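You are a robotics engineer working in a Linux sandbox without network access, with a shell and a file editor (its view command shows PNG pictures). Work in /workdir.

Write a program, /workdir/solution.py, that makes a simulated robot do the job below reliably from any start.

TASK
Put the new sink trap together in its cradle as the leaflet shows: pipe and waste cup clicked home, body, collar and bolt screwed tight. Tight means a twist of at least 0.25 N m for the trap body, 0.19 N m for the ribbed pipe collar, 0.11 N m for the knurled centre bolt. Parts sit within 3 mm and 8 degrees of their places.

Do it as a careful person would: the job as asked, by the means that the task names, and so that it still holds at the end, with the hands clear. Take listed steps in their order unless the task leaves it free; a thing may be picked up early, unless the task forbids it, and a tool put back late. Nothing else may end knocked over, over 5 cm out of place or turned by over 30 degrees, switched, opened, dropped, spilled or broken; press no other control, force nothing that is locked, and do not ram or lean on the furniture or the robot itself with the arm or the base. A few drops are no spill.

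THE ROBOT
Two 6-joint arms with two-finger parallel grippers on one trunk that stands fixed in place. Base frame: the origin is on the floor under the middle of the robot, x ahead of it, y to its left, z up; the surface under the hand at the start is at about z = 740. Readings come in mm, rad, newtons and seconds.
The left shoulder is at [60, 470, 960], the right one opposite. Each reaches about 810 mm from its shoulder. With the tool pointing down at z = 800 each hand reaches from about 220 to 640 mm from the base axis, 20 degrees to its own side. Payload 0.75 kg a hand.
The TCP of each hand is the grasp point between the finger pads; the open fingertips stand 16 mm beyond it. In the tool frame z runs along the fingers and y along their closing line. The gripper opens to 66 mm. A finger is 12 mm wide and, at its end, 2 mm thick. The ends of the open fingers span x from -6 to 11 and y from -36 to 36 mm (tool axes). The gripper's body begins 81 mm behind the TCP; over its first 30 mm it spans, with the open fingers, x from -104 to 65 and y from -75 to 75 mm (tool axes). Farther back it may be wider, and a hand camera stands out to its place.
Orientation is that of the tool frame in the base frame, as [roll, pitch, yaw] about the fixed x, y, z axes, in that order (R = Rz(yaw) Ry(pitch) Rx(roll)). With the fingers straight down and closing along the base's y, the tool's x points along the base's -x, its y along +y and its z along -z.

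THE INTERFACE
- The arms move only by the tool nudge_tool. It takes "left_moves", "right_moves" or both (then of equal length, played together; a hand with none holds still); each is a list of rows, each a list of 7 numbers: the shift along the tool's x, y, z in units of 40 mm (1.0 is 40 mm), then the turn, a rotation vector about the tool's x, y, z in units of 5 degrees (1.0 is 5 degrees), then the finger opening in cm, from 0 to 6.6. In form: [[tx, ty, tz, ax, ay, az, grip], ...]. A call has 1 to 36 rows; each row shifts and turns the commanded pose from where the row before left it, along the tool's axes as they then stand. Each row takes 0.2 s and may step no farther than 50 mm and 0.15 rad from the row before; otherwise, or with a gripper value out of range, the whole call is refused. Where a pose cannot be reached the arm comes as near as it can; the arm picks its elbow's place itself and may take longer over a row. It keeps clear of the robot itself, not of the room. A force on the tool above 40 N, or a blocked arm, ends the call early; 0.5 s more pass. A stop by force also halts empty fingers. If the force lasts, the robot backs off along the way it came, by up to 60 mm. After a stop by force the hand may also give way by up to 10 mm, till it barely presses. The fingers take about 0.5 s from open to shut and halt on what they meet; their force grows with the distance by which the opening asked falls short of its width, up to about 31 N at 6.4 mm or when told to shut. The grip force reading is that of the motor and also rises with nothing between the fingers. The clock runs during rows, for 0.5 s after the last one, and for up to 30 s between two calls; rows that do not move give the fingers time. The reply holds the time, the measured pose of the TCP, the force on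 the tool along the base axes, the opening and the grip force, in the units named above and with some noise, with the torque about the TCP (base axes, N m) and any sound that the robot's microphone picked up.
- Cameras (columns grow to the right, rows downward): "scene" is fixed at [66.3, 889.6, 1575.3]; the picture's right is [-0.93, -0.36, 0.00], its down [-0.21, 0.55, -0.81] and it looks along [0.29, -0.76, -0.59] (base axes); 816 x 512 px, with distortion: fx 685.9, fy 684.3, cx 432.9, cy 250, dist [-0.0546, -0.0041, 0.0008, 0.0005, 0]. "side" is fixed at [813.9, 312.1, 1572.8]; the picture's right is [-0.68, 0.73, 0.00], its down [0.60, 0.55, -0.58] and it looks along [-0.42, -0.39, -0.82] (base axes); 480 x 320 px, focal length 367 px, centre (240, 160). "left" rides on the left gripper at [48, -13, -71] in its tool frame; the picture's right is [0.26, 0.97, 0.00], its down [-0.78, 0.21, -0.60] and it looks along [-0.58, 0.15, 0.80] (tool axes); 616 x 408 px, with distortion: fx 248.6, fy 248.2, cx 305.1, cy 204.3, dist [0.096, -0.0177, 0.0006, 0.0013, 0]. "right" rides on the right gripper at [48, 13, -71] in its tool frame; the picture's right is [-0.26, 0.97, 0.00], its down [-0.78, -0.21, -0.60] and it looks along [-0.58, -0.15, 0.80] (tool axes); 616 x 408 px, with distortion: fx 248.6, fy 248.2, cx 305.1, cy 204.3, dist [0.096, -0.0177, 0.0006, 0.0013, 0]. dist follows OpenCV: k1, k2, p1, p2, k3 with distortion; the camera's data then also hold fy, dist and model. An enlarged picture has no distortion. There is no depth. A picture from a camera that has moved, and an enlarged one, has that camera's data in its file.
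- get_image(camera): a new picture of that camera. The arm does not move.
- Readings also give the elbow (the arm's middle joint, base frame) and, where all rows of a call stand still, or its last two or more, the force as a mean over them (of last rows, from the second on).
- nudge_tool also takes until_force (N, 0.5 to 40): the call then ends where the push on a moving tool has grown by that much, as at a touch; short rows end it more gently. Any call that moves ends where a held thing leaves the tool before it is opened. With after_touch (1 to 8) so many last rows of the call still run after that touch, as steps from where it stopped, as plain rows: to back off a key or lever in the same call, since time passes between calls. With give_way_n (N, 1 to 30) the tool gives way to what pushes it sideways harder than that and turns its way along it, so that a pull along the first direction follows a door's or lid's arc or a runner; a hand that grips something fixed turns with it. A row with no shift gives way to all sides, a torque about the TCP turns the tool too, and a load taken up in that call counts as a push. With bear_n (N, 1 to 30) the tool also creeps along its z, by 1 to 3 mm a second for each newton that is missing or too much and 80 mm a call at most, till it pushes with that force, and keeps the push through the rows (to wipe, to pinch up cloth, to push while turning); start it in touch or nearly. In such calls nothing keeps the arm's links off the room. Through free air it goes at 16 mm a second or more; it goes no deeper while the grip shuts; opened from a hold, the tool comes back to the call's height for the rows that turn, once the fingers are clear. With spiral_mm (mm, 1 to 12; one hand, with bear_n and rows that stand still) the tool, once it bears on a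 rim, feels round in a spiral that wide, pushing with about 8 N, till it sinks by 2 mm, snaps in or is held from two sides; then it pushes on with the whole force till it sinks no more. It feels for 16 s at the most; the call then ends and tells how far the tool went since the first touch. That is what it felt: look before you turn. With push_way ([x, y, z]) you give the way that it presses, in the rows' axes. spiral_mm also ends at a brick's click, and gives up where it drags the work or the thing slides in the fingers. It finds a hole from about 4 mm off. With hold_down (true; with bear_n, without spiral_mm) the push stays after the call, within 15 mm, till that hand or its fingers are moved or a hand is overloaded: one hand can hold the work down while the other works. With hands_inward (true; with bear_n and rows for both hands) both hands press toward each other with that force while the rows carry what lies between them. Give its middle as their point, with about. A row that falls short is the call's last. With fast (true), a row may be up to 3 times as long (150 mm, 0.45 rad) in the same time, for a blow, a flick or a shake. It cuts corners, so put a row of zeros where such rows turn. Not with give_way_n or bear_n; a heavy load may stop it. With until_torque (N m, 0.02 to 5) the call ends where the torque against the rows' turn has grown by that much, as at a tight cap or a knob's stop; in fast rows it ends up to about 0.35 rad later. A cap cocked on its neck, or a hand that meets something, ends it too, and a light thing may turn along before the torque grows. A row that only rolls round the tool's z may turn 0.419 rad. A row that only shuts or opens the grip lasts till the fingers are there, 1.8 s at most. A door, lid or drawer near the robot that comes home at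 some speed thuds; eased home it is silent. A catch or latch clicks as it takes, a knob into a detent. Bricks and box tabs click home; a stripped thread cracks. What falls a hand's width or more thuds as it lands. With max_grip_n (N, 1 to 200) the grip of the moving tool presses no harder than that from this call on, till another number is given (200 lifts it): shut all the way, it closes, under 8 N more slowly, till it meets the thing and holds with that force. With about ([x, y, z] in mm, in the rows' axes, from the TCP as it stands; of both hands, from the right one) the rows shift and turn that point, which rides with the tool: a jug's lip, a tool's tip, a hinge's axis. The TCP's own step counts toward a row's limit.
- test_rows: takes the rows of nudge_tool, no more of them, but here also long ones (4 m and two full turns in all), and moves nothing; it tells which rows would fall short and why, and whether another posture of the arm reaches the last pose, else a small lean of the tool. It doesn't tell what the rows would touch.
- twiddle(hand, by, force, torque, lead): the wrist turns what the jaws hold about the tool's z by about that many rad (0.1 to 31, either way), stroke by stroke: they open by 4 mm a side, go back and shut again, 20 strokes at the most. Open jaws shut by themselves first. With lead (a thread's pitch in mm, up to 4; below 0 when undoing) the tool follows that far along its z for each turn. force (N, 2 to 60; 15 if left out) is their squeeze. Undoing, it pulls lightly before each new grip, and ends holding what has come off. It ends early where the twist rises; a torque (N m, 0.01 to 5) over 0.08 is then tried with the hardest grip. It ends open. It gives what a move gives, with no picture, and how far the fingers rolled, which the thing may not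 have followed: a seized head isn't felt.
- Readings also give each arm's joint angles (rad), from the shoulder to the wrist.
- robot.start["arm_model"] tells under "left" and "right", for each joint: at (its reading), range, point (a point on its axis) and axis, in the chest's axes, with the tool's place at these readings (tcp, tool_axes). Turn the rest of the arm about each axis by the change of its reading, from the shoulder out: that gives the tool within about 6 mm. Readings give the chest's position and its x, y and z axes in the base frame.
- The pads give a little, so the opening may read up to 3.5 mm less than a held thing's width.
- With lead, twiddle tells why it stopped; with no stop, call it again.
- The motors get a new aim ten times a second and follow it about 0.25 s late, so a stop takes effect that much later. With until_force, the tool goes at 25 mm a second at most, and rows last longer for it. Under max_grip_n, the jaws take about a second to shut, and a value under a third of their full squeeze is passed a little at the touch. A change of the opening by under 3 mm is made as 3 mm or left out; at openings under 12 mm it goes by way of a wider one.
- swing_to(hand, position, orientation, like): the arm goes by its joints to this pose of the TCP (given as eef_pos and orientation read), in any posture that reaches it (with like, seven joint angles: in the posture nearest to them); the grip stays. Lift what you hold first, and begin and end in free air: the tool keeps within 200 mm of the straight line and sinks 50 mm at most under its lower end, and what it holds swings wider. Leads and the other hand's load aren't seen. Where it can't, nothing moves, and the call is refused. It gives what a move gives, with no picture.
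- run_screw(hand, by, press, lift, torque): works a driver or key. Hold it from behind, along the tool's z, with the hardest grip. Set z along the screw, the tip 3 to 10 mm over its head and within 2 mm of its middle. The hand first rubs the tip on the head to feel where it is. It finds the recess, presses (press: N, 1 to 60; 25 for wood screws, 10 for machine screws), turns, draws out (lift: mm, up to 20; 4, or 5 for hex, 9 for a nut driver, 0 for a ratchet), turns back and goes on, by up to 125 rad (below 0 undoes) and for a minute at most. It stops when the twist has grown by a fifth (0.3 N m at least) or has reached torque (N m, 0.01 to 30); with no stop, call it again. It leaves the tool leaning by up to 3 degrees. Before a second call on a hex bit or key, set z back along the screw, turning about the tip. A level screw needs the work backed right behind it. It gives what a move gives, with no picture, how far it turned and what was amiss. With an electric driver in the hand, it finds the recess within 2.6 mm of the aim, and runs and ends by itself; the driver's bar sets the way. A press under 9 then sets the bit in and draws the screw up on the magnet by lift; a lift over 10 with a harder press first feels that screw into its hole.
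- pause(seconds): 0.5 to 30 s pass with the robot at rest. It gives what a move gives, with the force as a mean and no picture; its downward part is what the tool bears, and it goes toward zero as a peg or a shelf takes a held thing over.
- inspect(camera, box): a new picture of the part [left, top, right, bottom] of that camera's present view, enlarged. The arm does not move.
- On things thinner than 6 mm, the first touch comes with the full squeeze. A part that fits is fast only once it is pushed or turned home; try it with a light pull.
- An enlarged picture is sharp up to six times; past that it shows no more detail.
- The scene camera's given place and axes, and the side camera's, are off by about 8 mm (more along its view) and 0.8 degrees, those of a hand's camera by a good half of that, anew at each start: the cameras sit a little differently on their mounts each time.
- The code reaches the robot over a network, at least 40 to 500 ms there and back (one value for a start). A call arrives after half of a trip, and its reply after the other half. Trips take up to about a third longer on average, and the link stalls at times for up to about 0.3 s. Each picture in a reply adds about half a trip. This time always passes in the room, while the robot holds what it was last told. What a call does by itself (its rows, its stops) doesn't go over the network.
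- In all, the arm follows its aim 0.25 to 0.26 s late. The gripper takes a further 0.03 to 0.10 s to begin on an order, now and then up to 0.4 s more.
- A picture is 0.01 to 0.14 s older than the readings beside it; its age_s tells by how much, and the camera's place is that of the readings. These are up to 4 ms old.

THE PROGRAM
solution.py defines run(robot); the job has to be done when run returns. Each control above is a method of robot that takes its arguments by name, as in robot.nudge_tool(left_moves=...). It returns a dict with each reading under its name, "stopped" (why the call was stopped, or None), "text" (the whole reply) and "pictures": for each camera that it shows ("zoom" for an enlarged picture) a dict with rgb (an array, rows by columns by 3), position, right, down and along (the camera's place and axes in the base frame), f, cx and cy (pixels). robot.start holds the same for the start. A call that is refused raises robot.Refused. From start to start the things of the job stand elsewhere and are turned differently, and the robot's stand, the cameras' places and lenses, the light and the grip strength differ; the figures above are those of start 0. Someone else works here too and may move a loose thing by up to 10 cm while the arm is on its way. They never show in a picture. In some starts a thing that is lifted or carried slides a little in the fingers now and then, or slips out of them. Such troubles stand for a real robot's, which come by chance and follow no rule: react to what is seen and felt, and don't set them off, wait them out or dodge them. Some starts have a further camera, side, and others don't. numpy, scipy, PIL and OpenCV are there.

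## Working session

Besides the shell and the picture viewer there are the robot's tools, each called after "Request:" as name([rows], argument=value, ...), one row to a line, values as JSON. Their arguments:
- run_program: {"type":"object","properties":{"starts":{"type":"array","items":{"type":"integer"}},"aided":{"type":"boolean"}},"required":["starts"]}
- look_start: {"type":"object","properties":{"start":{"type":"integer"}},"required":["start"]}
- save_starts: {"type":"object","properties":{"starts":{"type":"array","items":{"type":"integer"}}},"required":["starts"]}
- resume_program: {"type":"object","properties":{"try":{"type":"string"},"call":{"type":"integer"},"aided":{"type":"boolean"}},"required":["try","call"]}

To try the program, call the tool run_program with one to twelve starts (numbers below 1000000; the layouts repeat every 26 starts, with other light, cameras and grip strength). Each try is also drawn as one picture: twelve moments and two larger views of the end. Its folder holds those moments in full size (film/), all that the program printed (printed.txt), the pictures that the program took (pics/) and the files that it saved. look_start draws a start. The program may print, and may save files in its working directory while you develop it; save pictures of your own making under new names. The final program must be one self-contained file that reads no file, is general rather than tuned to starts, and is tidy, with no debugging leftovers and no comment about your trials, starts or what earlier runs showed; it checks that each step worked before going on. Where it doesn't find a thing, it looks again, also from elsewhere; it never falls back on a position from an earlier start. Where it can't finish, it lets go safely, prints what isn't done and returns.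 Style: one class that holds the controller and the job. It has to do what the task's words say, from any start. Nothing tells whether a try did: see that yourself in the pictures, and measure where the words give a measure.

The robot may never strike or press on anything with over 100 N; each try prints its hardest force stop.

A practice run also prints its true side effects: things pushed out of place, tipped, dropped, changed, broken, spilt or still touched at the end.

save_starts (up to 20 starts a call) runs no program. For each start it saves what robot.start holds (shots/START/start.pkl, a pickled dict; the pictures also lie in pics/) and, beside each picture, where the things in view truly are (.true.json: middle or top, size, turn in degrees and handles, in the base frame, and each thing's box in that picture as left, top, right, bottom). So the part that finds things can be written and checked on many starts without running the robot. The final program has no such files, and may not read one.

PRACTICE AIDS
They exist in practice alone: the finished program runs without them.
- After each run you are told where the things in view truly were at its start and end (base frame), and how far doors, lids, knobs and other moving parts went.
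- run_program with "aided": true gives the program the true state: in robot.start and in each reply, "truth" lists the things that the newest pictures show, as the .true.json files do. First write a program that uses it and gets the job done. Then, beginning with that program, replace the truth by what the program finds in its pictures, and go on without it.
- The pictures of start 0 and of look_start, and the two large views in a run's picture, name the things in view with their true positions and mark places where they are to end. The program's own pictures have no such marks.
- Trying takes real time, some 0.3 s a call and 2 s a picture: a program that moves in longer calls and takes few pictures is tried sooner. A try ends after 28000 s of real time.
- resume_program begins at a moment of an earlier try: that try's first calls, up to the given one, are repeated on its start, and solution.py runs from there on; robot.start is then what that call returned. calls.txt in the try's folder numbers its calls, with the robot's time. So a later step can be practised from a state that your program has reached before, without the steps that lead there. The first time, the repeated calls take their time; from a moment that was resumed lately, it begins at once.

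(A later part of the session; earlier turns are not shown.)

```bash
cd /workdir && cat src/f_control.py
```

```text
# ---------------------------------------------------------------- the controller and the job

class Setback(Exception):
    """A step didn't go as it should."""


class TrapFitter:
    """Puts the trap together. One Kalman filter holds where the parts and cameras are and how each arm's true pose
    differs from its readings; every picture feeds it. The parts that are in their places make up the 'trap'."""

    def __init__(self, robot):
        self.robot, self.reply = robot, robot.start
        self.cameras = [name for name in robot.start['pictures'] if name not in HANDS]
        self.gains = {name: white_balance(picture) for name, picture in robot.start['pictures'].items()}
        self.first_views = {name: make_view(picture, self.gains[name]) for name, picture in robot.start['pictures'].items()}
        self.arms = {hand: Record(q=None, aim=None, sides=np.zeros(6), offsets=np.zeros(6), opening=OPEN, gap=OPEN,
                                  held=None) for hand in HANDS}
        self.solids = dict(SHAPES, board=BOARD, trap=BOWL)
        names = [(hand, piece) for hand in HANDS for piece in ('base', 'joints', 'tip')] + self.cameras + list(self.solids)
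        self.slots = {name: slice(6 * i, 6 * i + 6) for i, name in enumerate(names)}
        self.doubt = np.zeros((6 * len(names), 6 * len(names)))
        self.frames, self.done, self.clicks, self.failed_grips = {}, [], 0, []
        self.random = np.random.default_rng(0)
        self.take_in(robot.start)
        for hand, arm in self.arms.items():
            arm.aim = arm.q + slack(arm.q, 0)
            arm.given_mount = inverse(self.read_pose(hand)) @ self.first_views[hand].given
            arm.mount = self.true_mount(self.first_views[hand], arm)
            self.assume((hand, 'base'), SHOULDERS[hand], freedom((3, 3, 4), 0.5, 0.5))
            self.assume((hand, 'joints'), np.eye(4), np.diag((1, 0.7, 0.7, 2.6, 2.2, 2.6)) * DEG)
            self.assume((hand, 'tip'), np.eye(4), freedom(0.7, 0.5, 0.3))
        for camera in self.cameras:
            self.assume(camera, self.first_views[camera].given, freedom((8, 8, 15), 0.9, 0.9))
        for camera, view in self.first_views.items():
            self.label(view, camera)

    # -------- readings

    def read_pose(self, hand):
        axes = Rotation.from_euler('xyz', self.reply[hand + '_orientation']).as_matrix()
        return pose(self.reply[hand + '_eef_pos'], axes)

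    def take_in(self, reply):
        """Keep a reply's readings. The joint angles are coarse, so the tool's pose sharpens them."""
        self.reply = reply
        sounds = reply.get('text', '').partition('heard:')[2].partition('\n')[0]
        self.clicks += sounds.count('snap') - sounds.count('pop')
        for hand, arm in self.arms.items():
            q = np.delete(reply[hand + '_joint angles'], 2) * JOINT_SIGNS[hand]
            tool = SHOULDERS[hand] @ links(q)[6]
            weight = np.repeat((1 / 0.1, 1 / 0.0015), 3)
            slopes = self.joint_leverage(SHOULDERS[hand], q, tool[:3, 3]) * weight[:, None]
            miss = difference(tool, self.read_pose(hand)) * weight
            q = q + np.linalg.solve(slopes.T @ slopes + np.eye(6) / 0.001 ** 2, slopes.T @ miss)
            if arm.q is not None:
                tip = self.slots[hand, 'tip']
                self.doubt[tip, tip] += freedom(0.3, 0.06, 0.06) ** 2 * min(1, norm(q - arm.q) / 0.5)
            arm.q, arm.gap = q, reply[hand + '_finger_gap']

    # -------- what is known of the arms and the things

    @staticmethod
    def true_mount(view, arm):
        """Where a hand's camera truly sits, from how it sees the open fingers."""
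        view.pose = arm.given_mount
        found = fit(fingers(arm.gap), np.eye(4), [view], freedom(4.5, 0.35, 0.35))
        return inverse(found.pose) @ arm.given_mount

    @staticmethod
    def joint_leverage(base, q, about):
        return np.array([leverage(base @ frame, about)[:, 3:] @ axis for frame, (_, axis) in zip(links(q), JOINTS)]).T

    def assume(self, name, frame, loose):
        """Start afresh on something's pose, with so much freedom along its own axes."""
        slot = self.slots[name]
        self.frames[name] = frame
        self.doubt[slot], self.doubt[:, slot] = 0, 0
        self.doubt[slot, slot] = loose @ loose.T

    def tool(self, hand, q=None):
        """The tool's true pose, now or at other joint readings."""
        arm = self.arms[hand]
        return self.frames[hand, 'base'] @ links((arm.q if q is None else q) + arm.offsets)[6] @ self.frames[hand, 'tip']

    def posture(self, hand, tools):
        """The joint readings at which the tool truly has these poses."""
        from_shoulder = inverse(self.frames[hand, 'base']) @ tools @ inverse(self.frames[hand, 'tip'])
        return postures(from_shoulder) - self.arms[hand].offsets

    def holder(self, name):
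        return next((hand for hand, arm in self.arms.items() if arm.held == name), None)

    def where(self, name):
        hand = self.holder(name)
        return self.tool(hand) @ self.frames[name] if hand else self.frames[name]

    def things(self, but=()):
        """The trap and the other parts whose places are known."""
        return [name for name in self.solids if name in self.frames and name not in ('board', *but)]

    def corners(self, name):
        return carry(self.where(name), outer_points(self.solids[name]))

    def loosen(self, name, shift, tilt, spin=0.0):
        """Allow for a thing having moved by about so many mm and degrees."""
        slot = self.slots[name]
        self.doubt[slot, slot] += freedom(shift, tilt, spin) ** 2

    def loosen_board(self, shift):
        """Allow for the board having slid by about so many mm, with all that lies on it."""
        slopes = np.zeros((len(self.doubt), 6))
        for name in ['board'] + self.things():
            if not self.holder(name):
                slopes[self.slots[name]] = inverse(leverage(self.frames[name], self.frames['board'][:3, 3]))
        slopes = slopes @ freedom((shift, shift, 0), 0, 0.15 * shift)
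        self.doubt += slopes @ slopes.T

    def arm_slopes(self, hand, q, about):
        """How a point fixed to the hand depends on the filter's unknowns."""
        slopes, base = np.zeros((6, len(self.doubt))), self.frames[hand, 'base']
        slopes[:, self.slots[hand, 'base']] = leverage(base, about)
        slopes[:, self.slots[hand, 'joints']] = self.joint_leverage(base, q + self.arms[hand].offsets, about)
        slopes[:, self.slots[hand, 'tip']] = leverage(self.tool(hand, q), about)
        return slopes

    def slopes(self, name, view, about):
        """How a thing's pose as a view sees it depends on the filter's unknowns."""
        slopes = np.zeros((6, len(self.doubt)))
        if view.camera in HANDS:
            slopes -= self.arm_slopes(view.camera, view.q[view.camera], about)
        else:
            slopes[:, self.slots[view.camera]] -= leverage(self.frames[view.camera], about)
        slopes[:, self.slots[name]] += leverage(self.seen_at(name, view), about)
        hand = self.holder(name)
        if hand:
            slopes += self.arm_slopes(hand, view.q[hand], about)
        return slopes

    def seen_at(self, name, view):
        hand = self.holder(name)
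        return self.tool(hand, view.q[hand]) @ self.frames[name] if hand else self.frames[name]

    def amend(self, change):
        for name, slot in self.slots.items():
            if name[1:] == ('joints',):
                self.arms[name[0]].offsets += change[slot]
            elif name in self.frames:
                self.frames[name] = self.frames[name] @ pose(change[slot][:3], turn(change[slot][3:]))

    # -------- looking

    def label(self, view, camera):
        """Note with a view how the arms stood when it was taken."""
        view.camera = camera
        view.q = {hand: arm.q for hand, arm in self.arms.items()}
        view.gaps = {hand: arm.gap for hand, arm in self.arms.items()}
        if camera in HANDS:
            tool = inverse(SHOULDERS[camera]) @ view.given @ inverse(self.arms[camera].given_mount)
            view.q[camera] = postures(tool)
        return self.orient(view)

    def orient(self, view):
        """Give a view its camera's pose as best known now."""
        camera = view.camera
        view.pose = self.tool(camera, view.q[camera]) @ self.arms[camera].mount if camera in HANDS else self.frames[camera]
        return view

    def look(self, camera, points=None, border=10):
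        """A new picture; with points, enlarged to what lies within a border (mm) round them."""
        whole = Record(**vars(self.first_views[camera]))
        whole.q = {hand: arm.q for hand, arm in self.arms.items()}
        self.orient(whole)
        box = None
        if points is not None and in_picture(whole, points).any():
            pixels = project(whole, points[(points - whole.pose[:3, 3]) @ whole.pose[:3, 2] > 10])
            margin = border / pixel_size(whole, points.mean(0))
            low, high = np.maximum(pixels.min(0) - margin, 0), np.minimum(pixels.max(0) + margin, whole.size)
            half = whole.size * np.clip(((high - low) / whole.size).max(), 1 / 6, 1) / 2
            middle = np.clip((low + high) / 2, half, whole.size - half)
            if half[0] < 0.42 * whole.size[0]:
                box = [int(value) for value in (*(middle - half), *(middle + half))]
        reply = self.robot.inspect(camera=camera, box=box) if box else self.robot.get_image(camera=camera)
        return self.label(make_view(reply['pictures']['zoom' if box else camera], self.gains[camera]), camera)

    def arm_solids(self, hand, q, gap):
        """An arm in a posture: the fingers, the rest of the hand, the upper arm and the forearm."""
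        frames = [self.frames[hand, 'base'] @ frame for frame in links(q + self.arms[hand].offsets)]
        return placed(hand_solids(hand, gap), self.tool(hand, q)) + placed(UPPER_ARM_SOLID, frames[1]) \
            + placed(FOREARM_SOLID, frames[2])

    def in_the_way(self, view, name):
        """What can hide a thing in a view."""
        solids = placed(FITTINGS, self.frames['board'])
        for hand in HANDS:
            solids += self.arm_solids(hand, view.q[hand], view.gaps[hand])[:2 if hand == view.camera else None]
        for other in self.things(but=[name]):
            solids += placed(self.solids[other], self.seen_at(other, view))
        return solids

    def compare(self, view, name):
        """Fit a thing to a view within what the filter allows."""
        solids, at, others = self.solids[name], self.seen_at(name, self.orient(view)), self.in_the_way(view, name)
        points = outline(placed(solids, at), view, 8, others).points
        about = points.mean(0) if len(points) else at[:3, 3]
        slopes = self.slopes(name, view, about)
        depth = np.r_[0.003 * (about - view.pose[:3, 3]), 0, 0, 0]
        floor = freedom(0.06 + 0.3 * pixel_size(view, about), *[0.06 if name == 'board' else 0.25] * 2) ** 2
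        prior = slopes @ self.doubt @ slopes.T + floor + np.outer(depth, depth)
        found = fit(solids, at, [view], np.linalg.cholesky(prior), carry(inverse(at), about), others)
        found.prior, found.gain = prior, self.doubt @ slopes.T @ np.linalg.inv(prior)
        return found

    def see(self, view, name, least=0.45):
        """Whether a view shows a thing about where it is believed to be; if so, the filter learns from that."""
        found = self.compare(view, name)
        if found.score < least - FAINT.get(name, 0) or found.count < 25 or found.strain > 40:
            return False
        self.amend(found.gain @ found.change)
        self.doubt -= found.gain @ (found.prior - found.spread) @ found.gain.T
        self.doubt = (self.doubt + self.doubt.T) / 2
        return True

    # -------- moving

    def play(self, hand, aims, **options):
        """Send the motors through these aims. True if nothing stopped them."""
        arm = self.arms[hand]
        stations = [links(arm.aim)[6]]
        for goal in links(aims)[6]:
            change = difference(stations[-1], goal)
            count = int(max(norm(change[:3]) / 45, norm(change[3:]) / 0.14)) + 1
            stations += [moved(stations[-1], change * k / count, stations[-1][:3, 3]) for k in range(1, count + 1)]
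        steps = inverse(np.array(stations[:-1])) @ np.array(stations[1:])
        rows = [[*(step[:3, 3] / 40), *(turn_vector(step) / (5 * DEG)), arm.opening / 10] for step in steps]
        for chunk in np.array_split(np.array(rows), -(-len(rows) // 36)):
            self.take_in(self.robot.nudge_tool(**{hand + '_moves': chunk.tolist()}, **options))
            if self.reply['stopped']:
                arm.aim, arm.sides = arm.q + slack(arm.q, 0), np.zeros(6)
                return False
        arm.aim = aims[-1]
        return True

    def follow(self, hand, path, rest=1, relax=False, **options):
        """Lead the joints through free air along a path, with their sag and friction made up for. Relaxed, they
        then stay where they are; otherwise they go on precisely, but creep."""
        arm = self.arms[hand]
        path = np.concatenate([path] + [path[-1:]] * (rest + 2 * relax))
        sides = []
        for step in np.diff(path, axis=0, prepend=[arm.q]):
            arm.sides = np.clip(arm.sides + step / 0.0005, -1, 1)
            sides.append(arm.sides)
        if relax:
            arm.sides = sides[-1] = np.zeros(6)
        if not self.play(hand, path + slack(path, np.array(sides)), **options):
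            return False
        arm.aim = arm.q + slack(arm.q, arm.sides)
        return np.abs(arm.q - path[-1]).max() < 0.1

    def bear(self, hand, tools, presses, **options):
        """Lead the tool through poses while it presses straight down with so many newtons at each."""
        arm, aims, last = self.arms[hand], [], self.arms[hand].q
        for q, press in zip(self.posture(hand, tools), presses + np.zeros(len(tools))):
            grip = carry(self.tool(hand, q), (3, 0, 8))
            lever = self.joint_leverage(self.frames[hand, 'base'], q + arm.offsets, grip)[2] / 1000
            arm.sides, last = np.clip(arm.sides + (q - last) / 0.002, -1, 1), q
            aims.append(q + slack(q, arm.sides) - press * lever / STIFFNESS)
        return self.play(hand, np.array(aims), **options)

    def glide(self, hand, goal, step=10.0, **options):
        """Go straight to a pose, by so many mm a row."""
        path = self.posture(hand, straight(self.tool(hand), goal, step))
        if leeway(path).min() < -0.12:
            raise Setback('a pose is out of reach')
        return self.follow(hand, path, **options)

    def steer(self, hand, shift, point=(0, 0, 0)):
        """Shift a point that rides with the tool by a little. Small turns reach the motors only coarsely, so the aim
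        is merely shifted, by the nudge that does it best with each joint sticking till its friction is overcome."""
        arm, q = self.arms[hand], self.arms[hand].q
        aimed, friction = links(arm.aim)[6], slack(q, 1) - slack(q, 0)
        rates = inverse(self.joint_leverage(np.eye(4), arm.aim, aimed[:3, 3]))[:, :3] @ aimed[:3, :3]
        effects = self.joint_leverage(self.frames[hand, 'base'], q + arm.offsets, carry(self.tool(hand), point))[:3]
        pulls = arm.sides * friction + NUDGES @ rates.T
        moves = (pulls - np.clip(pulls, -friction, friction)) @ effects.T
        best = (norm(moves - shift) ** 2 + 0.015 * norm(NUDGES) ** 2).argmin()
        if not self.play(hand, postures(aimed @ pose(NUDGES[best]))[None]):
            raise Setback('the hand was held up')
        step = arm.q - q
        arm.sides = np.where(np.abs(step) > 0.0015, np.sign(step), np.clip((pulls[best] - step) / friction, -1, 1))

    def settle(self, hand, goal, within=1.2):
        """Close in on a pose till the tool is there within so many mm; whether it came that near, or nearly."""
        for _ in range(9):
            miss = goal[:3, 3] - self.tool(hand)[:3, 3]
            if norm(miss) < within:
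                break
            self.steer(hand, 0.8 * miss / max(1, norm(miss) / 3))
        return norm(goal[:3, 3] - self.tool(hand)[:3, 3]) < 2 * within

    def lower(self, hand, point, goal, gate):
        """Bring a point that rides with the tool down to a goal in short steps, pressing lightly at the most. It waits
        to be lined up before it passes the gate, a height above the goal. Returns by how much it fell short."""
        pressed, miss = 0.0, carry(self.tool(hand), point) - goal
        for count in range(30):
            lined_up = norm(miss[:2]) < 0.45 + 0.02 * count or miss[2] < gate - 1
            if pressed > 7 or (lined_up and abs(miss[2]) < 0.6) or (gate > 0 and miss[2] < 0):
                break
            if miss[2] > gate + 2 or not lined_up:
                down = np.clip(0.6 * (miss[2] - gate - min(gate + 0.3, 1.2)), -0.8 * (gate == 0), 3)
            else:
                down = min(miss[2] * 0.8, 1.5 if miss[2] > gate - 3 else 4)
            self.steer(hand, np.r_[-0.8 * miss[:2] / max(1, norm(miss[:2]) / 2), -down], point)
            height, miss = miss[2], carry(self.tool(hand), point) - goal
            pressed = max(0.0, pressed + down - (height - miss[2]))
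        return miss[2]

    def set_fingers(self, hand, opening, force=200):
        arm = self.arms[hand]
        arm.opening = float(np.clip(opening, 0, OPEN))
        self.play(hand, arm.aim[None], max_grip_n=force)

    # -------- keeping clear

    def obstacles(self, but=()):
        solids = placed(BOARD + FITTINGS + SURROUNDINGS, self.frames['board'])
        for name in self.things(but):
            if not self.holder(name):
                solids += placed(self.solids[name], self.frames[name])
        return solids

    def arm_balls(self, hand, q, gap=None, load=True):
        """Balls that cover the hand, what it holds and the forearm, at each of some postures."""
        arm = self.arms[hand]
        balls = hand_balls(hand, arm.gap if gap is None else gap)
        if arm.held and load:
            points = carry(self.frames[arm.held], outer_points(SHAPES[arm.held]))
            balls = np.r_[balls, np.c_[points, np.ones(len(points))]]
        forearm = self.frames[hand, 'base'] @ links(q + arm.offsets)[2]
        return np.concatenate([balls_at(self.tool(hand, q), balls),
                               balls_at(forearm, np.array([(0, 0, z, 36) for z in range(0, 300, 55)]))], -2)

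    def room(self, hand, q):
        """How far each of the arm's balls is from the things, and lastly the arm from the other, at some postures."""
        balls = self.arm_balls(hand, q)
        other = self.arm_balls(OTHER[hand], self.arms[OTHER[hand]].q)
        large, other = balls[:, balls[0, :, 3] > 3, None], other[other[:, 3] > 3]
        apart = norm(large[..., :3] - other[:, :3]) - large[..., 3] - other[:, 3] - 25
        return np.c_[clearance(balls, self.obstacles()), apart.min((-1, -2))]

    def awkwardness(self, hand, tools, gap, solids, least):
        """What speaks against each of some poses of the tool; infinite where it is out of reach or hits a solid."""
        q = self.posture(hand, tools)
        costs = np.full(q.shape[:-1], np.inf)
        within = leeway(q) > 0
        if within.any():
            q = q[within]
            balls = self.arm_balls(hand, q, gap, load=False)
            gaps = clearance(balls, solids, 26.0) - 0.2 * balls[..., 3] - least
            strain = np.maximum(0.45 - np.minimum(q - LOWEST, HIGHEST - q), 0)
            costs[within] = np.where(gaps.min(1) > 0, 0, np.inf) + 0.05 * (np.exp(-gaps / 4) * (4 + balls[..., 3])).sum(1) \
                + 8 * (strain ** 2).sum(1) + 0.04 * q[:, 3] ** 2 + 0.04 * q[:, 5] ** 2
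        return costs

    def way_via(self, hand, corners, ends):
        """The way through some postures, and how clear it is, given the room at its ends: 0 is well clear of
        everything, and -1 only just."""
        pieces = [corners[:1]]
        for a, b in zip(corners, corners[1:]):
            places = links(np.linspace(a, b, 12))[6][:, :3, 3]
            count = np.ceil(max(norm(np.diff(places, axis=0)).sum() / 26, np.abs(b - a).max() / 0.1))
            pieces.append(np.linspace(a, b, int(count) + 1)[1:])
        path = np.concatenate(pieces)
        places = self.tool(hand, path)[:, None, :3, 3]
        wanted = np.minimum(30, np.minimum(*(ends[k] + 0.2 * norm(places - places[k]) for k in (0, -1))))
        spare = ((self.room(hand, path) - wanted) / (4 + 0.45 * np.maximum(wanted, 0))).min(1)[min(1, len(path) - 1):]
        return Record(path=path[-len(spare):], corners=corners, spare=spare.min(),
                      cost=(np.minimum(spare, 0) ** 2).sum() + 0.02 * len(path))

    def way_to(self, hand, goal, apart):
        """A short and clear way to a pose that should lie so far apart from the other arm. Ways that rise at their
        ends are tried first; if none of them will do, the clearest is bent at random till it does."""
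        start, end = self.arms[hand].q, self.posture(hand, goal)
        ends = self.room(hand, np.array([start, end]))
        ends[1, -1] = max(ends[1, -1], apart)

        def raised(q, up, back):
            tool = self.tool(hand, q)
            inward = unit((SHOULDERS[hand][:3, 3] - tool[:3, 3]) * (1, 1, 0))
            return np.clip(self.posture(hand, shifted(tool, up * Z + back * inward)), LOWEST, HIGHEST) if up else q

        lifts = ((0, 0), (50, 0), (100, 0), (170, 20), (250, 50), (60, 100), (160, 150), (280, 180))
        routes = [np.array([start, raised(start, *a), raised(end, *b), end]) for a in lifts for b in lifts]
        ways = []
        for corners in sorted(routes, key=lambda corners: norm(np.diff(self.tool(hand, corners)[:, :3, 3], axis=0)).sum()):
            ways.append(self.way_via(hand, corners, ends))
            if ways[-1].spare > -0.1:
                return ways[-1]
        best = max(ways, key=lambda way: way.spare)
        bent = self.way_via(hand, np.r_[[start], best.path[np.arange(1, 4) * len(best.path) // 4], [end]], ends)
        for _ in range(200):
            if max(best.spare, bent.spare) > -0.5:
                break
            corners, k = bent.corners.copy(), self.random.integers(1, 4)
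            corners[k] = np.clip(corners[k] + self.random.normal(size=6) * self.random.uniform(0.02, 0.15), LOWEST, HIGHEST)
            bent = min(bent, self.way_via(hand, corners, ends), key=lambda way: way.cost)
        return max(best, bent, key=lambda way: way.spare)

    def reach(self, hand, goal, make_way=True, **options):
        """Go to a pose if there is a clear way to it; the other arm may have to make way."""
        way, other = self.way_to(hand, goal, 15 * make_way), OTHER[hand]
        if make_way and way.spare < -0.1 and norm(self.tool(other)[:3, 3] - PARKED[other][:3, 3]) > 20:
            self.reach(other, PARKED[other], make_way=False, relax=True)
            way = self.way_to(hand, goal, 0)
        if way.spare > -1 and not self.follow(hand, way.path, **options):
            raise Setback('the arm was held up on its way')
        return way.spare > -1

    def travel(self, hand, goal, **options):
        if not self.reach(hand, goal, **options):
            raise Setback('there is no free way for the arm')
```

```bash
cd /workdir && for s in 131 135; do echo "== $s"; grep -n -B7 -A7 "^Setback" runs/068_start$s/log.txt | cut -d- -f2- | cut -c1-170; done
```

```text
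== 131
  55   119 plan body (False,) {} left 3.1 t25
  57   129   see body left 0.54 n374 st0.9 at [ -5.6 250.5  -0.3] tilt [0.4 0.1] yaw 124.6 #56
  59   131   see body left 0.53 n373 st1.0 at [ -5.5 250.5  -0.3] tilt [0.3 0.1] yaw 124.7 #57
  61   134   settle True 1.1/-2.3 [ 0.1  0.2 -0.2] 0.7deg
  62   136   shut left body gap 39.6 gf 33 F [-5.1, 2.2, 2.5] Tz 0.02 tcp [ -4.6 249.8  79.4]
  63   137   ! stopped in row 5 (left hand): the held thing left the tool; the commanded pose is now the measured one
  64   137   MISS body left 0.19 n228 st2.5 at [ -3.7 248.5  31. ] tilt [0.1 0.4] yaw 124.5 #58
89:Setback: the body did not come up.
  64   137 RECOVER body
  69   148   see body left 0.74 n503 st0.1 at [ -0.8 252.    0.2] tilt [-0.3  0.1] yaw 119.4 #59
  69   148 recognise body True 0.73@(0,251)T0 1
  69   148 ===== body
  69   148 plan body (False,) {} left 3.4 t30
  71   157   see body left 0.49 n346 st0.4 at [ -0.2 251.3   0.1] tilt [-0.3  0. ] yaw 120.2 #60
  73   159   see body left 0.58 n302 st7.4 at [ -0.3 251.3  -0.1] tilt [-0.3  0.1] yaw 120.2 #61
-
 274   468   see washer right 0.91 n95 st0.3 at [ -0.9   0.4 176.1] tilt [ 0.  -0.4]  #122
 281   475   lower gate 0.0: 1.2/8.8 1.0/8.0 0.8/5.5 0.0/2.5 0.1/2.2 0.1/2.1 0.2/2.1 -> 0.4/2.5 F [-4.7, 4.4, -1.1] gap 3.5
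 281   475   open left washer at [ -0.8  -1.2 169.8] gap 3.5 gf 4 F [-4.7, 4.4, -1.1] Tz -0.01 tcp [-15.2 -11.9 190.5]
 285   480   see trap right 0.69 n265 st0.5 at [-0.4 -0.7 -0. ] tilt [-0.1 -0.1] yaw 0.5 #123
 286   480   see trap left 0.58 n295 st0.9 at [-0.6 -0.7 -0. ] tilt [-0.1 -0. ] yaw 0.5 #124
 286   480   see washer right 0.86 n158 st19.4 at [ -0.1  -1.3 163.5] tilt [ -1.3 -29.7]  #125
 286   480   see washer left 0.87 n131 st5.7 at [ -0.7  -2.3 163.8] tilt [ -1.2 -29.7]  #126
204:Setback: the washer is not on its way to its seat.
 286   480 RECOVER washer
 289   490   see trap left 0.46 n293 st0.9 at [-0.5 -0.6 -0.2] tilt [-0.2 -0.1] yaw 0.6 #127
 290   490   see trap right 0.65 n233 st0.2 at [-0.5 -0.6 -0.2] tilt [-0.1 -0. ] yaw 0.6 #128
 290   490   see washer left 0.84 n97 st0.0 at [ -1.1  -2.6 164. ] tilt [ -1.1 -30.2]  #129
 290   490   see washer right 0.89 n146 st0.6 at [ -1.2  -2.5 164.2] tilt [ -1.1 -30.1]  #130
 290   490 ===== washer
 290   490 plan washer (False,) {} right 3.6 t40
-
 545   890 plan flange (False,) {} right 3.9 t45
 548   901   see flange right 0.63 n360 st1.3 at [ -72.1 -362.9   -1. ] tilt [  0.3 -26.6]  #207
 550   904   see flange right 0.67 n346 st1.9 at [ -72.2 -362.8   -0.9] tilt [  0.3 -26.5]  #208
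 553   908   settle True 1.5/-0.5 1.6/-0.6 [ 0.2  1.  -0.6] 0.2deg
 554   909   shut right flange gap 58.1 gf 33 F [-1.3, -0.3, -0.2] Tz 0.00 tcp [ -73.9 -367.6   20.1]
 556   911   see flange right 0.46 n336 st1.2 at [ -73.3 -361.3   27.3] tilt [  0.6 -28. ]  #209
 558   924   ! stopped in row 7 (right hand): the held thing left the tool; the commanded pose is now the measured one
346:Setback: the arm was held up on its way.
 558   924 RECOVER flange
 563   933   see flange right 0.81 n293 st0.0 at [ -32.9 -305.8   -0.1] tilt [0. 0.]  #210
 563   933 recognise flange True 0.81@(-32,-305)T0 1
 563   933 ===== flange
 563   933 plan flange (False,) {} right 4.0 t45
 565   940   see flange right 0.80 n358 st0.5 at [ -32.9 -306.4    0. ] tilt [-0.1 -0. ]  #211
 567   943   see flange right 0.81 n346 st0.3 at [ -32.9 -306.5    0.1] tilt [-0.1 -0. ]  #212
-
 909  1485 ===== stopper
 909  1485 plan stopper (False,) {} right 2.9 t50
 911  1491   see stopper right 0.63 n201 st1.7 at [  59.  -270.8   -0.9] tilt [-0.8 -0.7]  #298
 913  1493   see stopper right 0.55 n207 st6.5 at [  58.8 -271.1   -0.8] tilt [-0.7 -0.7]  #299
 915  1496   settle True 1.0/0.6 [ 0.6 -0.   0.1] 0.5deg
 916  1497   shut right stopper gap 51.9 gf 33 F [2.9, 0.5, 2.1] Tz 0.06 tcp [  56.4 -275.7   22.2]
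 918  1499   MISS stopper right 0.24 n191 st0.2 at [  58.8 -271.2   26.6] tilt [-0.2 -0.5]  #300
495:Setback: the stopper did not come up.
 918  1499 RECOVER stopper
 919  1499   see stopper right 0.39 n190 st6.3 at [  58.  -272.2   20.5] tilt [-0.1  0.1]  #301
 919  1499 ===== stopper
 923  1520   see trap right 0.71 n194 st2.7 at [ 0.5 -0.3 -0.2] tilt [-0.3  0.1] yaw 0.5 #302
 923  1520   see stopper right 0.52 n189 st0.9 at [ -1.8  -0.3 241.9] tilt [-0.1  0.4]  #303
 924  1520   see trap left 0.62 n520 st1.2 at [ 0.4 -0.2 -0.2] tilt [-0.2  0.1] yaw 0.5 #304
 924  1520   MISS stopper left 0.29 n170 st0.3 at [ -1.7  -0.4 241.9] tilt [-0.   0.3]  #305
== 135
 127   275   see trap right 0.61 n278 st0.1 at [-0.4 -0.6  0. ] tilt [-0.2 -0.1] yaw 0.0 #73
 127   275   MISS seal right 0.81 n193 st48.3 at [-1.1  0.6 53.2] tilt [ 13.  -19.7]  #74
 142   296   lower gate 19.2: 0.9/25.8 1.0/23.1 1.1/22.1 0.6/20.9 0.8/20.7 0.5/20.7 0.4/18.5 0.5/16.0 0.6/12.7 0.4/9.0 0.5/5.8 0.4/2.0 1.8/2.4 1.0/1.2 -> 0.6/-1.1 F [1.9,
 145   301   see trap left 0.57 n275 st1.6 at [-0.3 -0.7  0.1] tilt [-0.2 -0.1] yaw 0.0 #75
 146   301   see trap right 0.66 n283 st0.1 at [-0.3 -0.7  0.1] tilt [-0.2 -0.1] yaw 0.0 #76
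 146   301   see seal left 0.67 n143 st0.0 at [-0.8 -0.2 53. ] tilt [ 13.  -20.6]  #77
 146   301   MISS seal right 0.87 n192 st45.3 at [-0.8 -0.2 53. ] tilt [ 13.  -20.6]  #78
116:Setback: the seal is not on its way to its seat.
 146   301 RECOVER seal
 149   308   see trap left 0.63 n295 st0.3 at [-0.3 -0.6  0.1] tilt [-0.2 -0.1] yaw 0.0 #79
 150   308   see trap right 0.61 n327 st0.6 at [-0.4 -0.7  0.1] tilt [-0.2 -0.1] yaw 0.0 #80
 150   308   see seal left 0.70 n142 st0.0 at [-1.3  0.9 53.6] tilt [ 13.1 -20.6]  #81
 150   308   MISS seal right 0.14 n206 st9.2 at [-1.3  0.9 53.6] tilt [ 13.1 -20.6]  #82
 150   308 ===== seal
 150   308 plan seal (False,) {} right 3.0 t30
-
 407   828   see washer right 0.91 n102 st2.8 at [ -2.1  -1.4 176.7] tilt [ 0.  -0.1]  #169
 412   835   lower gate 0.0: 1.4/9.9 0.5/6.9 1.1/2.7 2.6/4.3 3.2/4.4 -> 3.0/3.7 F [2.6, -2.7, -0.4] gap 3.4
 412   835   open left washer at [  2.3  -1.9 170.5] gap 3.4 gf 3 F [2.6, -2.7, -0.4] Tz -0.02 tcp [-13.  -11.6 191.5]
 416   841   see trap right 0.46 n310 st0.3 at [ 0.  -0.6 -0. ] tilt [-0.2 -0.2] yaw 0.0 #170
 417   841   see trap left 0.60 n194 st0.3 at [ 0.  -0.6  0. ] tilt [-0.2 -0.2] yaw 0.1 #171
 417   841   see washer right 0.68 n104 st10.1 at [ -0.9  -2.  164.9] tilt [26.9 -3.2]  #172
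 417   841   see washer left 0.79 n122 st4.1 at [  0.1  -1.5 164.5] tilt [27.2 -3. ]  #173
266:Setback: the washer is not on its way to its seat.
 417   841 RECOVER washer
 420   853   see trap left 0.61 n352 st0.6 at [ 0.1 -0.6  0.2] tilt [-0.3 -0.2] yaw 0.0 #174
 421   853   see trap right 0.59 n229 st0.1 at [ 0.1 -0.6  0.2] tilt [-0.3 -0.2] yaw 0.0 #175
 421   853   see washer left 0.83 n118 st0.0 at [  0.3  -1.3 164.3] tilt [27.  -2.7]  #176
 421   853   see washer right 0.79 n122 st0.7 at [  0.4  -1.5 164.2] tilt [27.1 -2.8]  #177
 421   853 ===== washer
 421   853 plan washer (False,) {} right 4.1 t50
-
 705  1401 ===== flange
 705  1401 plan flange (False,) {} right 3.8 t35
 708  1414   see flange right 0.63 n310 st0.6 at [ -75.1 -323.    -0.2] tilt [-0.3  0.2]  #261
 710  1417   see flange right 0.63 n344 st1.1 at [ -75.1 -322.9   -0.1] tilt [-0.3  0.2]  #262
 711  1420   settle True  [0.1 0.5 0.2] 0.2deg
 712  1422   shut right flange gap 58.0 gf 27 F [-1.2, -0.6, 1.6] Tz -0.02 tcp [ -75.7 -319.7   22.7]
 714  1424   MISS flange right 0.34 n319 st3.0 at [ -75.2 -323.4   30.6] tilt [-0.5 -0.1]  #263
416:Setback: the flange did not come up.
 714  1424 RECOVER flange
 715  1424   MISS flange right 0.35 n317 st1.2 at [ -75.2 -323.4   30.6] tilt [-0.5 -0.1]  #264
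 716  1424   MISS flange right 0.34 n317 st0.3 at [ -75.2 -323.4   30.6] tilt [-0.5 -0.1]  #265
 717  1424   see flange right 0.35 n317 st0.1 at [ -72.8 -323.2   29.4] tilt [-1.  -0.9]  #266
 717  1424 ===== flange
 721  1451   see trap right 0.65 n371 st1.9 at [-0.9  0.3  0.4] tilt [-0.4 -0.3] yaw -0.2 #267
 721  1451   see flange right 0.71 n317 st4.1 at [ -5.2  -0.7 217.6] tilt [-0.1  0.5]  #268
```

```bash
cd /workdir && cat src/d_parts.py | cut -c1-170 && sed -n '/===== seal/,/join seal/p' runs/068_start135/log.txt | cut -c1-150 | grep -v "see trap"
```

```text
# ---------------------------------------------------------------- the things, in mm, each from its foot

TABLE_Z, BOARD_Z = 740.0, 750.0


def ring(outer, inner, height, colour):
    return [lathe([(inner, 0), (outer, 0), (outer, height), (inner, height)], colour)]


def block(low, high, colour, **options):
    plan = [(low[0], low[1]), (high[0], low[1]), (high[0], high[1]), (low[0], high[1])]
    return prism([(*p, low[2]) for p in plan], [(*p, high[2]) for p in plan], colour, **options)


def fingers(gap):
    """Both fingers at an opening, in the tool's frame."""
    def section(side, z, x0, x1, y0, y1):
        return [(x, side * (gap / 2 + y), z) for x, y in ((x0, y0), (x1, y0), (x1, y1), (x0, y1))]
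    return [prism(section(side, -26, -16.2, 16.8, 4.0, 19.4), section(side, 16, -1.9, 8.05, 0.2, 2.0), BLACK,
                  skip=('bottom',)) for side in (1, -1)]


BOWL = [lathe([(0, 0), (29, 0), (29, 40, 'c'), (24.5, 40), (24.5, 45, 'x'), (24.3, 55), (23.6, 56, 'c'),
               (21.4, 56, 'c'), (21.4, 37), (26, 36), (26, 3), (0, 3)], WHITE)]
SHAPES = {
    'seal': ring(29.5, 25.4, 3.5, RED),
    'body': [lathe([(25, 0), (29.5, 0), (29.5, 16, 'c'), (28, 16), (28, 54.3), (20.4, 63), (20.4, 69, 'x'),
                    (20.2, 79), (19.8, 80, 'c'), (16.4, 80, 'c'), (16.4, 60.4), (25, 53)], WHITE),
             lathe([(17.1, 20), (17.1, 44, 'x'), (17.4, 57.4), (17, 58.6, 'c'), (14.4, 58.6, 'c'), (14.4, 20)], WHITE,
                   pose((0, 0, 37.3), turn(90 * DEG * Y)))],
    'pipe': [lathe([(13.4, 0), (14.7, 0), (16, 1.3), (16, 93.7), (14.7, 95), (13.4, 95, 'c')], STEEL)],
    'washer': ring(20, 16.5, 6.5, BLUE),
    'collar': [lathe([(21, 0), (25.5, 0), (25.5, 21), (24.9, 22.3), (23.6, 22.8), (16.4, 22.8, 'c'), (16.4, 19.7),
                      (21, 19.7)], WHITE)],
    'cup': [lathe([(16.4, 0), (20.5, 0), (20.5, 24.6), (29, 30, 'c'), (29, 44, 'c'), (24.5, 44), (24.5, 47, 'c'),
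                   (21.9, 47, 'c'), (21.9, 20), (8, 20), (8, 34, 'c'), (3.5, 34, 'c'), (3.5, 20), (0, 20), (0, 18),
                   (16.4, 18)], WHITE)],
    'gasket': ring(29.5, 25.1, 4.5, BLACK),
    'flange': [lathe([(3.9, 0), (19.6, 0), (21.2, 2, 'c'), (21.2, 12), (30, 12, 'c'), (30, 13.6, 'c'), (20.9, 14.4, 'c'),
                      (19, 2), (3.9, 2, 'c')], CHROME)],
    'bolt': [lathe([(0, 0), (2.1, 0), (2.9, 1), (2.9, 13), (9, 13), (9, 37.8), (7.8, 40, 'c'), (0, 40)], BRASS)],
    'stopper': [lathe([(9.5, 0), (14.2, 0), (14.2, 12), (27, 12), (27, 18.4, 'c'), (20, 21.6), (0, 22), (0, 12),
                       (9.5, 12)], CHROME)],
}

# The parts in the leaflet's order. Each is gripped at a height, across a width, so far along the fingers. Above the
# board, its foot meets the trap at 'entry', is let go at 'drop', comes to rest at 'rest' and ends at 'seat'.
# 'twist' is the torque (N m) that makes a thread tight, and 'clear' the rating at which a find is beyond doubt.
PARTS = {name: Record(**dict(zip('height width depth entry drop rest seat pitch twist clear'.split(), row))) for name, row in {
    'seal': (0, 4.1, 16, 56, 56, 40, 40, 0, 0, 0.62),
    'body': (71, 40.8, 6, 56, 53, 53, 43.7, 3, 0.25, 0.62),
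    'pipe': (80, 32, 4, 124, 111, 75.5, 74, 0, 0, 0.64),
    'washer': (3, 3.5, 16, 169, 167, 124, 124, 0, 0, 0.62),
    'collar': (13, 51, 8, 169, 140, 121.4, 112.4, 3, 0.19, 0.66),
    'cup': (37, 58, 7, 169, 157, 152.5, 151.2, 0, 0, 0.66),
    'gasket': (1, 4.4, 16, 198, 197.5, 195.2, 195.2, 0, 0, 0.62),
    'flange': (12.8, 60, 10, 198.2, 192, 187.7, 187.7, 0, 0, 0.7),
    'bolt': (33, 18, 9, 189.7, 183.5, 182.6, 176.7, 1, 0.11, 0.62),
    'stopper': (15.2, 54, 9, 216.7, 208, 204.7, 204.7, 0, 0, 0.74),
}.items()}
BY_THE_WALL, CLICKED, REVERSIBLE = ('seal', 'washer', 'gasket'), ('pipe', 'cup'), ('seal', 'pipe', 'washer', 'gasket')
# White parts fade before a pale table, and chrome where it mirrors what lies behind it, so they may rate this much lower.
FAINT = {'body': 0.14, 'collar': 0.1, 'cup': 0.1, 'flange': 0.1, 'stopper': 0.1}
# The opening of the fingers with which a part that hangs on the way to its seat is pushed down.
TAMPING = {'seal': 50.5, 'washer': 33.5, 'gasket': 66, 'flange': 48, 'stopper': 30}
# The cup turns along with the bolt once that is snug (N m), and is then held steady at a height above the board.
SNUG, STEADYING = 0.02, 186.5
# The soft washer is held lightly (N), and is still somewhat narrower along the fingers' closing line.
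SOFT_GRIP, SQUASHED = 1.5, np.diag((1, 0.945, 1, 1))
# The spout has to end in line with the bowl's ribs; the body's thread takes it this far round.
SPOUT, BODY_TURN = -90 * DEG, -1088 * DEG
# The wrist's own friction shows in the torque reading, and threads are turned somewhat tighter than they need to be.
IDLE_TORQUE, SURPLUS = 0.07, 0.05
SEARCH_ORDER = ('seal', 'washer', 'body', 'cup', 'pipe', 'collar', 'bolt', 'gasket', 'flange', 'stopper')
TILTS = np.r_[-130:0:10, 0:70:5, 70:140:10] * DEG
AZIMUTHS = np.arange(0, 360, 7.5) * DEG


def parts_before(name):
    return list(PARTS)[:list(PARTS).index(name)]


def clicks_due(name):
    """How many parts have clicked home once a part is in its place."""
    return len(set(CLICKED) & {name, *parts_before(name)})


# The board's frame has its origin under the cradle's middle and its long side along y.
BOARD_LOW, BOARD_HIGH = np.array([-210, -360, -10]), np.array([120, 360, 0])
BOARD = [block(BOARD_LOW, BOARD_HIGH, TEAL, skip=('side',), hides=False)]
RAILS = {'seal': (-125, 140, 34, 14), 'washer': (10, 160, 24, 9), 'gasket': (-130, -175, 34, 14)}
RAIL_HEIGHT = 9.0
FITTINGS = ring(46, 30, 20, TEAL) + placed(ring(9, 3.5, 10, TEAL), pose((-5, -160, 0))) + [
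    block((x - length, y + side * apart - 2, 0), (x + length, y + side * apart + 2, RAIL_HEIGHT), TEAL, hides=False)
    for x, y, length, apart in RAILS.values() for side in (1, -1)]
# The table, and the room behind the board that is kept free for the leaflet.
SURROUNDINGS = [block((-260, -900, -60), (600, 900, -10), WHITE, hides=False),
                prism([(140, -500, -10), (600, -500, -10), (600, 500, -10), (140, 500, -10)],
                      [(260, -500, 280), (600, -500, 280), (600, 500, 280), (260, 500, 280)], WHITE, hides=False)]
  57   126 ===== seal
  57   126 plan seal (False,) {} left 3.3 t30
  59   139   see seal left 0.79 n243 st0.6 at [-124.7  139.9    8.1] tilt [-0.4  0.1]  #47
  59   139 plan seal (False,) {} left 3.3 t30
  61   149   see seal left 0.79 n243 st0.5 at [-125.4  139.     8.3] tilt [-0.2 -0. ]  #48
  63   152   see seal left 0.82 n208 st0.2 at [-125.4  139.     8.3] tilt [-0.2  0. ]  #49
  64   155   settle True  [0.5 0.6 0.3] 0.3deg
  65   157   shut left seal gap 2.8 gf 27 F [-2.9, 1.1, 0.7] Tz -0.04 tcp [-97.  135.3  27.4]
  67   159   see seal left 0.82 n164 st4.0 at [-124.1  137.6   40.2] tilt [ 1.2 -0.3]  #50
  70   172   see seal left 0.83 n164 st0.1 at [-1.5  1.3 79.2] tilt [-0.1 -0.5]  #52
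  71   172   see seal right 0.94 n215 st4.3 at [-1.6  1.8 79.7] tilt [-0.1 -0.6]  #54
  73   176   see seal right 0.90 n219 st1.3 at [-1.  -0.4 63.7] tilt [ 0.3 -0.4]  #56
  80   185   lower gate 0.0: 0.5/5.8 2.4/5.7 2.9/5.6 1.9/3.0 0.7/-1.1 0.8/-1.3 2.2/2.9 -> 2.3/2.8 F [2.6, -3.1, 0.2] gap 2.8
  80   185   open left seal at [ 0.8 -2.6 60.7] gap 2.8 gf 27 F [2.6, -3.1, 0.2] Tz -0.01 tcp [16.2 19.5 77.9]
  85   191   see seal right 0.86 n217 st0.0 at [ 2.5 -3.  50.6] tilt [ 13.6 -19.7]  #59
  85   191   see seal left 0.80 n136 st4.5 at [ 2.2 -4.2 51. ] tilt [ 13.6 -19.7]  #60
  85   191 tamp seal [50.99  4.6   0.43]
  90   220   see seal right 0.83 n183 st0.4 at [ 2.2 -4.2 51. ] tilt [ 13.6 -19.6]  #62
 100   234   lower gate 17.0: 2.5/26.1 2.3/22.3 1.1/20.3 1.2/20.2 1.4/15.0 0.5/15.4 0.7/14.4 1.2/13.6 1.0/12.9 -> 1.5/13.0 F [-0.3, -0.5, 1.8] gap 50.
 104   238   see seal left 0.68 n142 st0.0 at [-1.2  0.5 52.8] tilt [ 13.2 -20. ]  #65
 104   238   MISS seal right 0.82 n202 st46.8 at [-1.2  0.5 52.8] tilt [ 13.2 -20. ]  #66
 104   238 tamp seal [52.83  1.21  0.43]
 107   245   MISS seal right 0.13 n174 st7.8 at [-1.2  0.5 52.8] tilt [ 13.2 -20. ]  #68
 120   263   lower gate 18.8: 2.4/27.1 0.3/22.6 0.4/21.6 0.4/21.1 0.7/20.9 0.3/18.6 0.5/17.2 0.9/16.5 1.6/16.6 4.1/8.9 4.8/3.2 2.8/2.5 -> 2.4/-0.4 F [
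 124   268   see seal left 0.68 n142 st10.3 at [-1.1  0.6 53.2] tilt [ 13.  -19.7]  #71
 124   268   MISS seal right 0.83 n202 st50.0 at [-1.1  0.6 53.2] tilt [ 13.  -19.7]  #72
 124   268 tamp seal [53.19  1.33  0.43]
 127   275   MISS seal right 0.81 n193 st48.3 at [-1.1  0.6 53.2] tilt [ 13.  -19.7]  #74
 142   296   lower gate 19.2: 0.9/25.8 1.0/23.1 1.1/22.1 0.6/20.9 0.8/20.7 0.5/20.7 0.4/18.5 0.5/16.0 0.6/12.7 0.4/9.0 0.5/5.8 0.4/2.0 1.8/2.4 1.0/1.2
 146   301   see seal left 0.67 n143 st0.0 at [-0.8 -0.2 53. ] tilt [ 13.  -20.6]  #77
 146   301   MISS seal right 0.87 n192 st45.3 at [-0.8 -0.2 53. ] tilt [ 13.  -20.6]  #78
Setback: the seal is not on its way to its seat.
 146   301 RECOVER seal
 150   308   see seal left 0.70 n142 st0.0 at [-1.3  0.9 53.6] tilt [ 13.1 -20.6]  #81
 150   308   MISS seal right 0.14 n206 st9.2 at [-1.3  0.9 53.6] tilt [ 13.1 -20.6]  #82
 150   308 ===== seal
 150   308 plan seal (False,) {} right 3.0 t30
 152   315   see seal right 0.84 n204 st11.3 at [ 2.4 -4.3 51.1] tilt [ 13.5 -20.2]  #83
 154   318   see seal right 0.79 n173 st1.9 at [ 2.4 -4.3 51.2] tilt [ 13.5 -20.2]  #84
 157   323   settle True 1.6/1.2 1.2/-0.7 [ 0.8 -0.2 -0.5] 0.3deg
 158   324   shut right seal gap 2.6 gf 27 F [-4.0, -3.4, -0.4] Tz -0.05 tcp [-4.7 10.  79.8]
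 160   326   see seal right 0.85 n155 st0.6 at [ 5.  -7.3 82.6] tilt [ 13.2 -19.7]  #85
 163   333   see seal right 0.88 n155 st0.1 at [-2.3  1.4 80. ] tilt [ 0.2 -0.6]  #87
 164   333   see seal left 0.90 n162 st3.2 at [-2.7  1.  80.4] tilt [ 0.3 -0.7]  #89
 166   337   see seal left 0.88 n164 st2.9 at [-0.4 -2.  62. ] tilt [0.2 0.2]  #91
 169   342   lower gate 0.0: 1.3/5.4 1.0/1.6 0.2/1.6 -> 0.1/0.6 F [-4.5, -4.7, 0.7] gap 2.6
 169   342   open right seal at [-0.5 -0.7 57.2] gap 2.6 gf 27 F [-4.5, -4.7, 0.7] Tz 0.00 tcp [-23.8  13.8  75.8]
 174   347   see seal left 0.86 n60 st0.2 at [-0.3 -2.2 39.9] tilt [0.3 0.3]  #94
 174   347   see seal right 0.78 n131 st1.4 at [-0.6 -1.8 40. ] tilt [0.2 0.1]  #95
 174   347 join seal [39.89  0.85  0.01]
```

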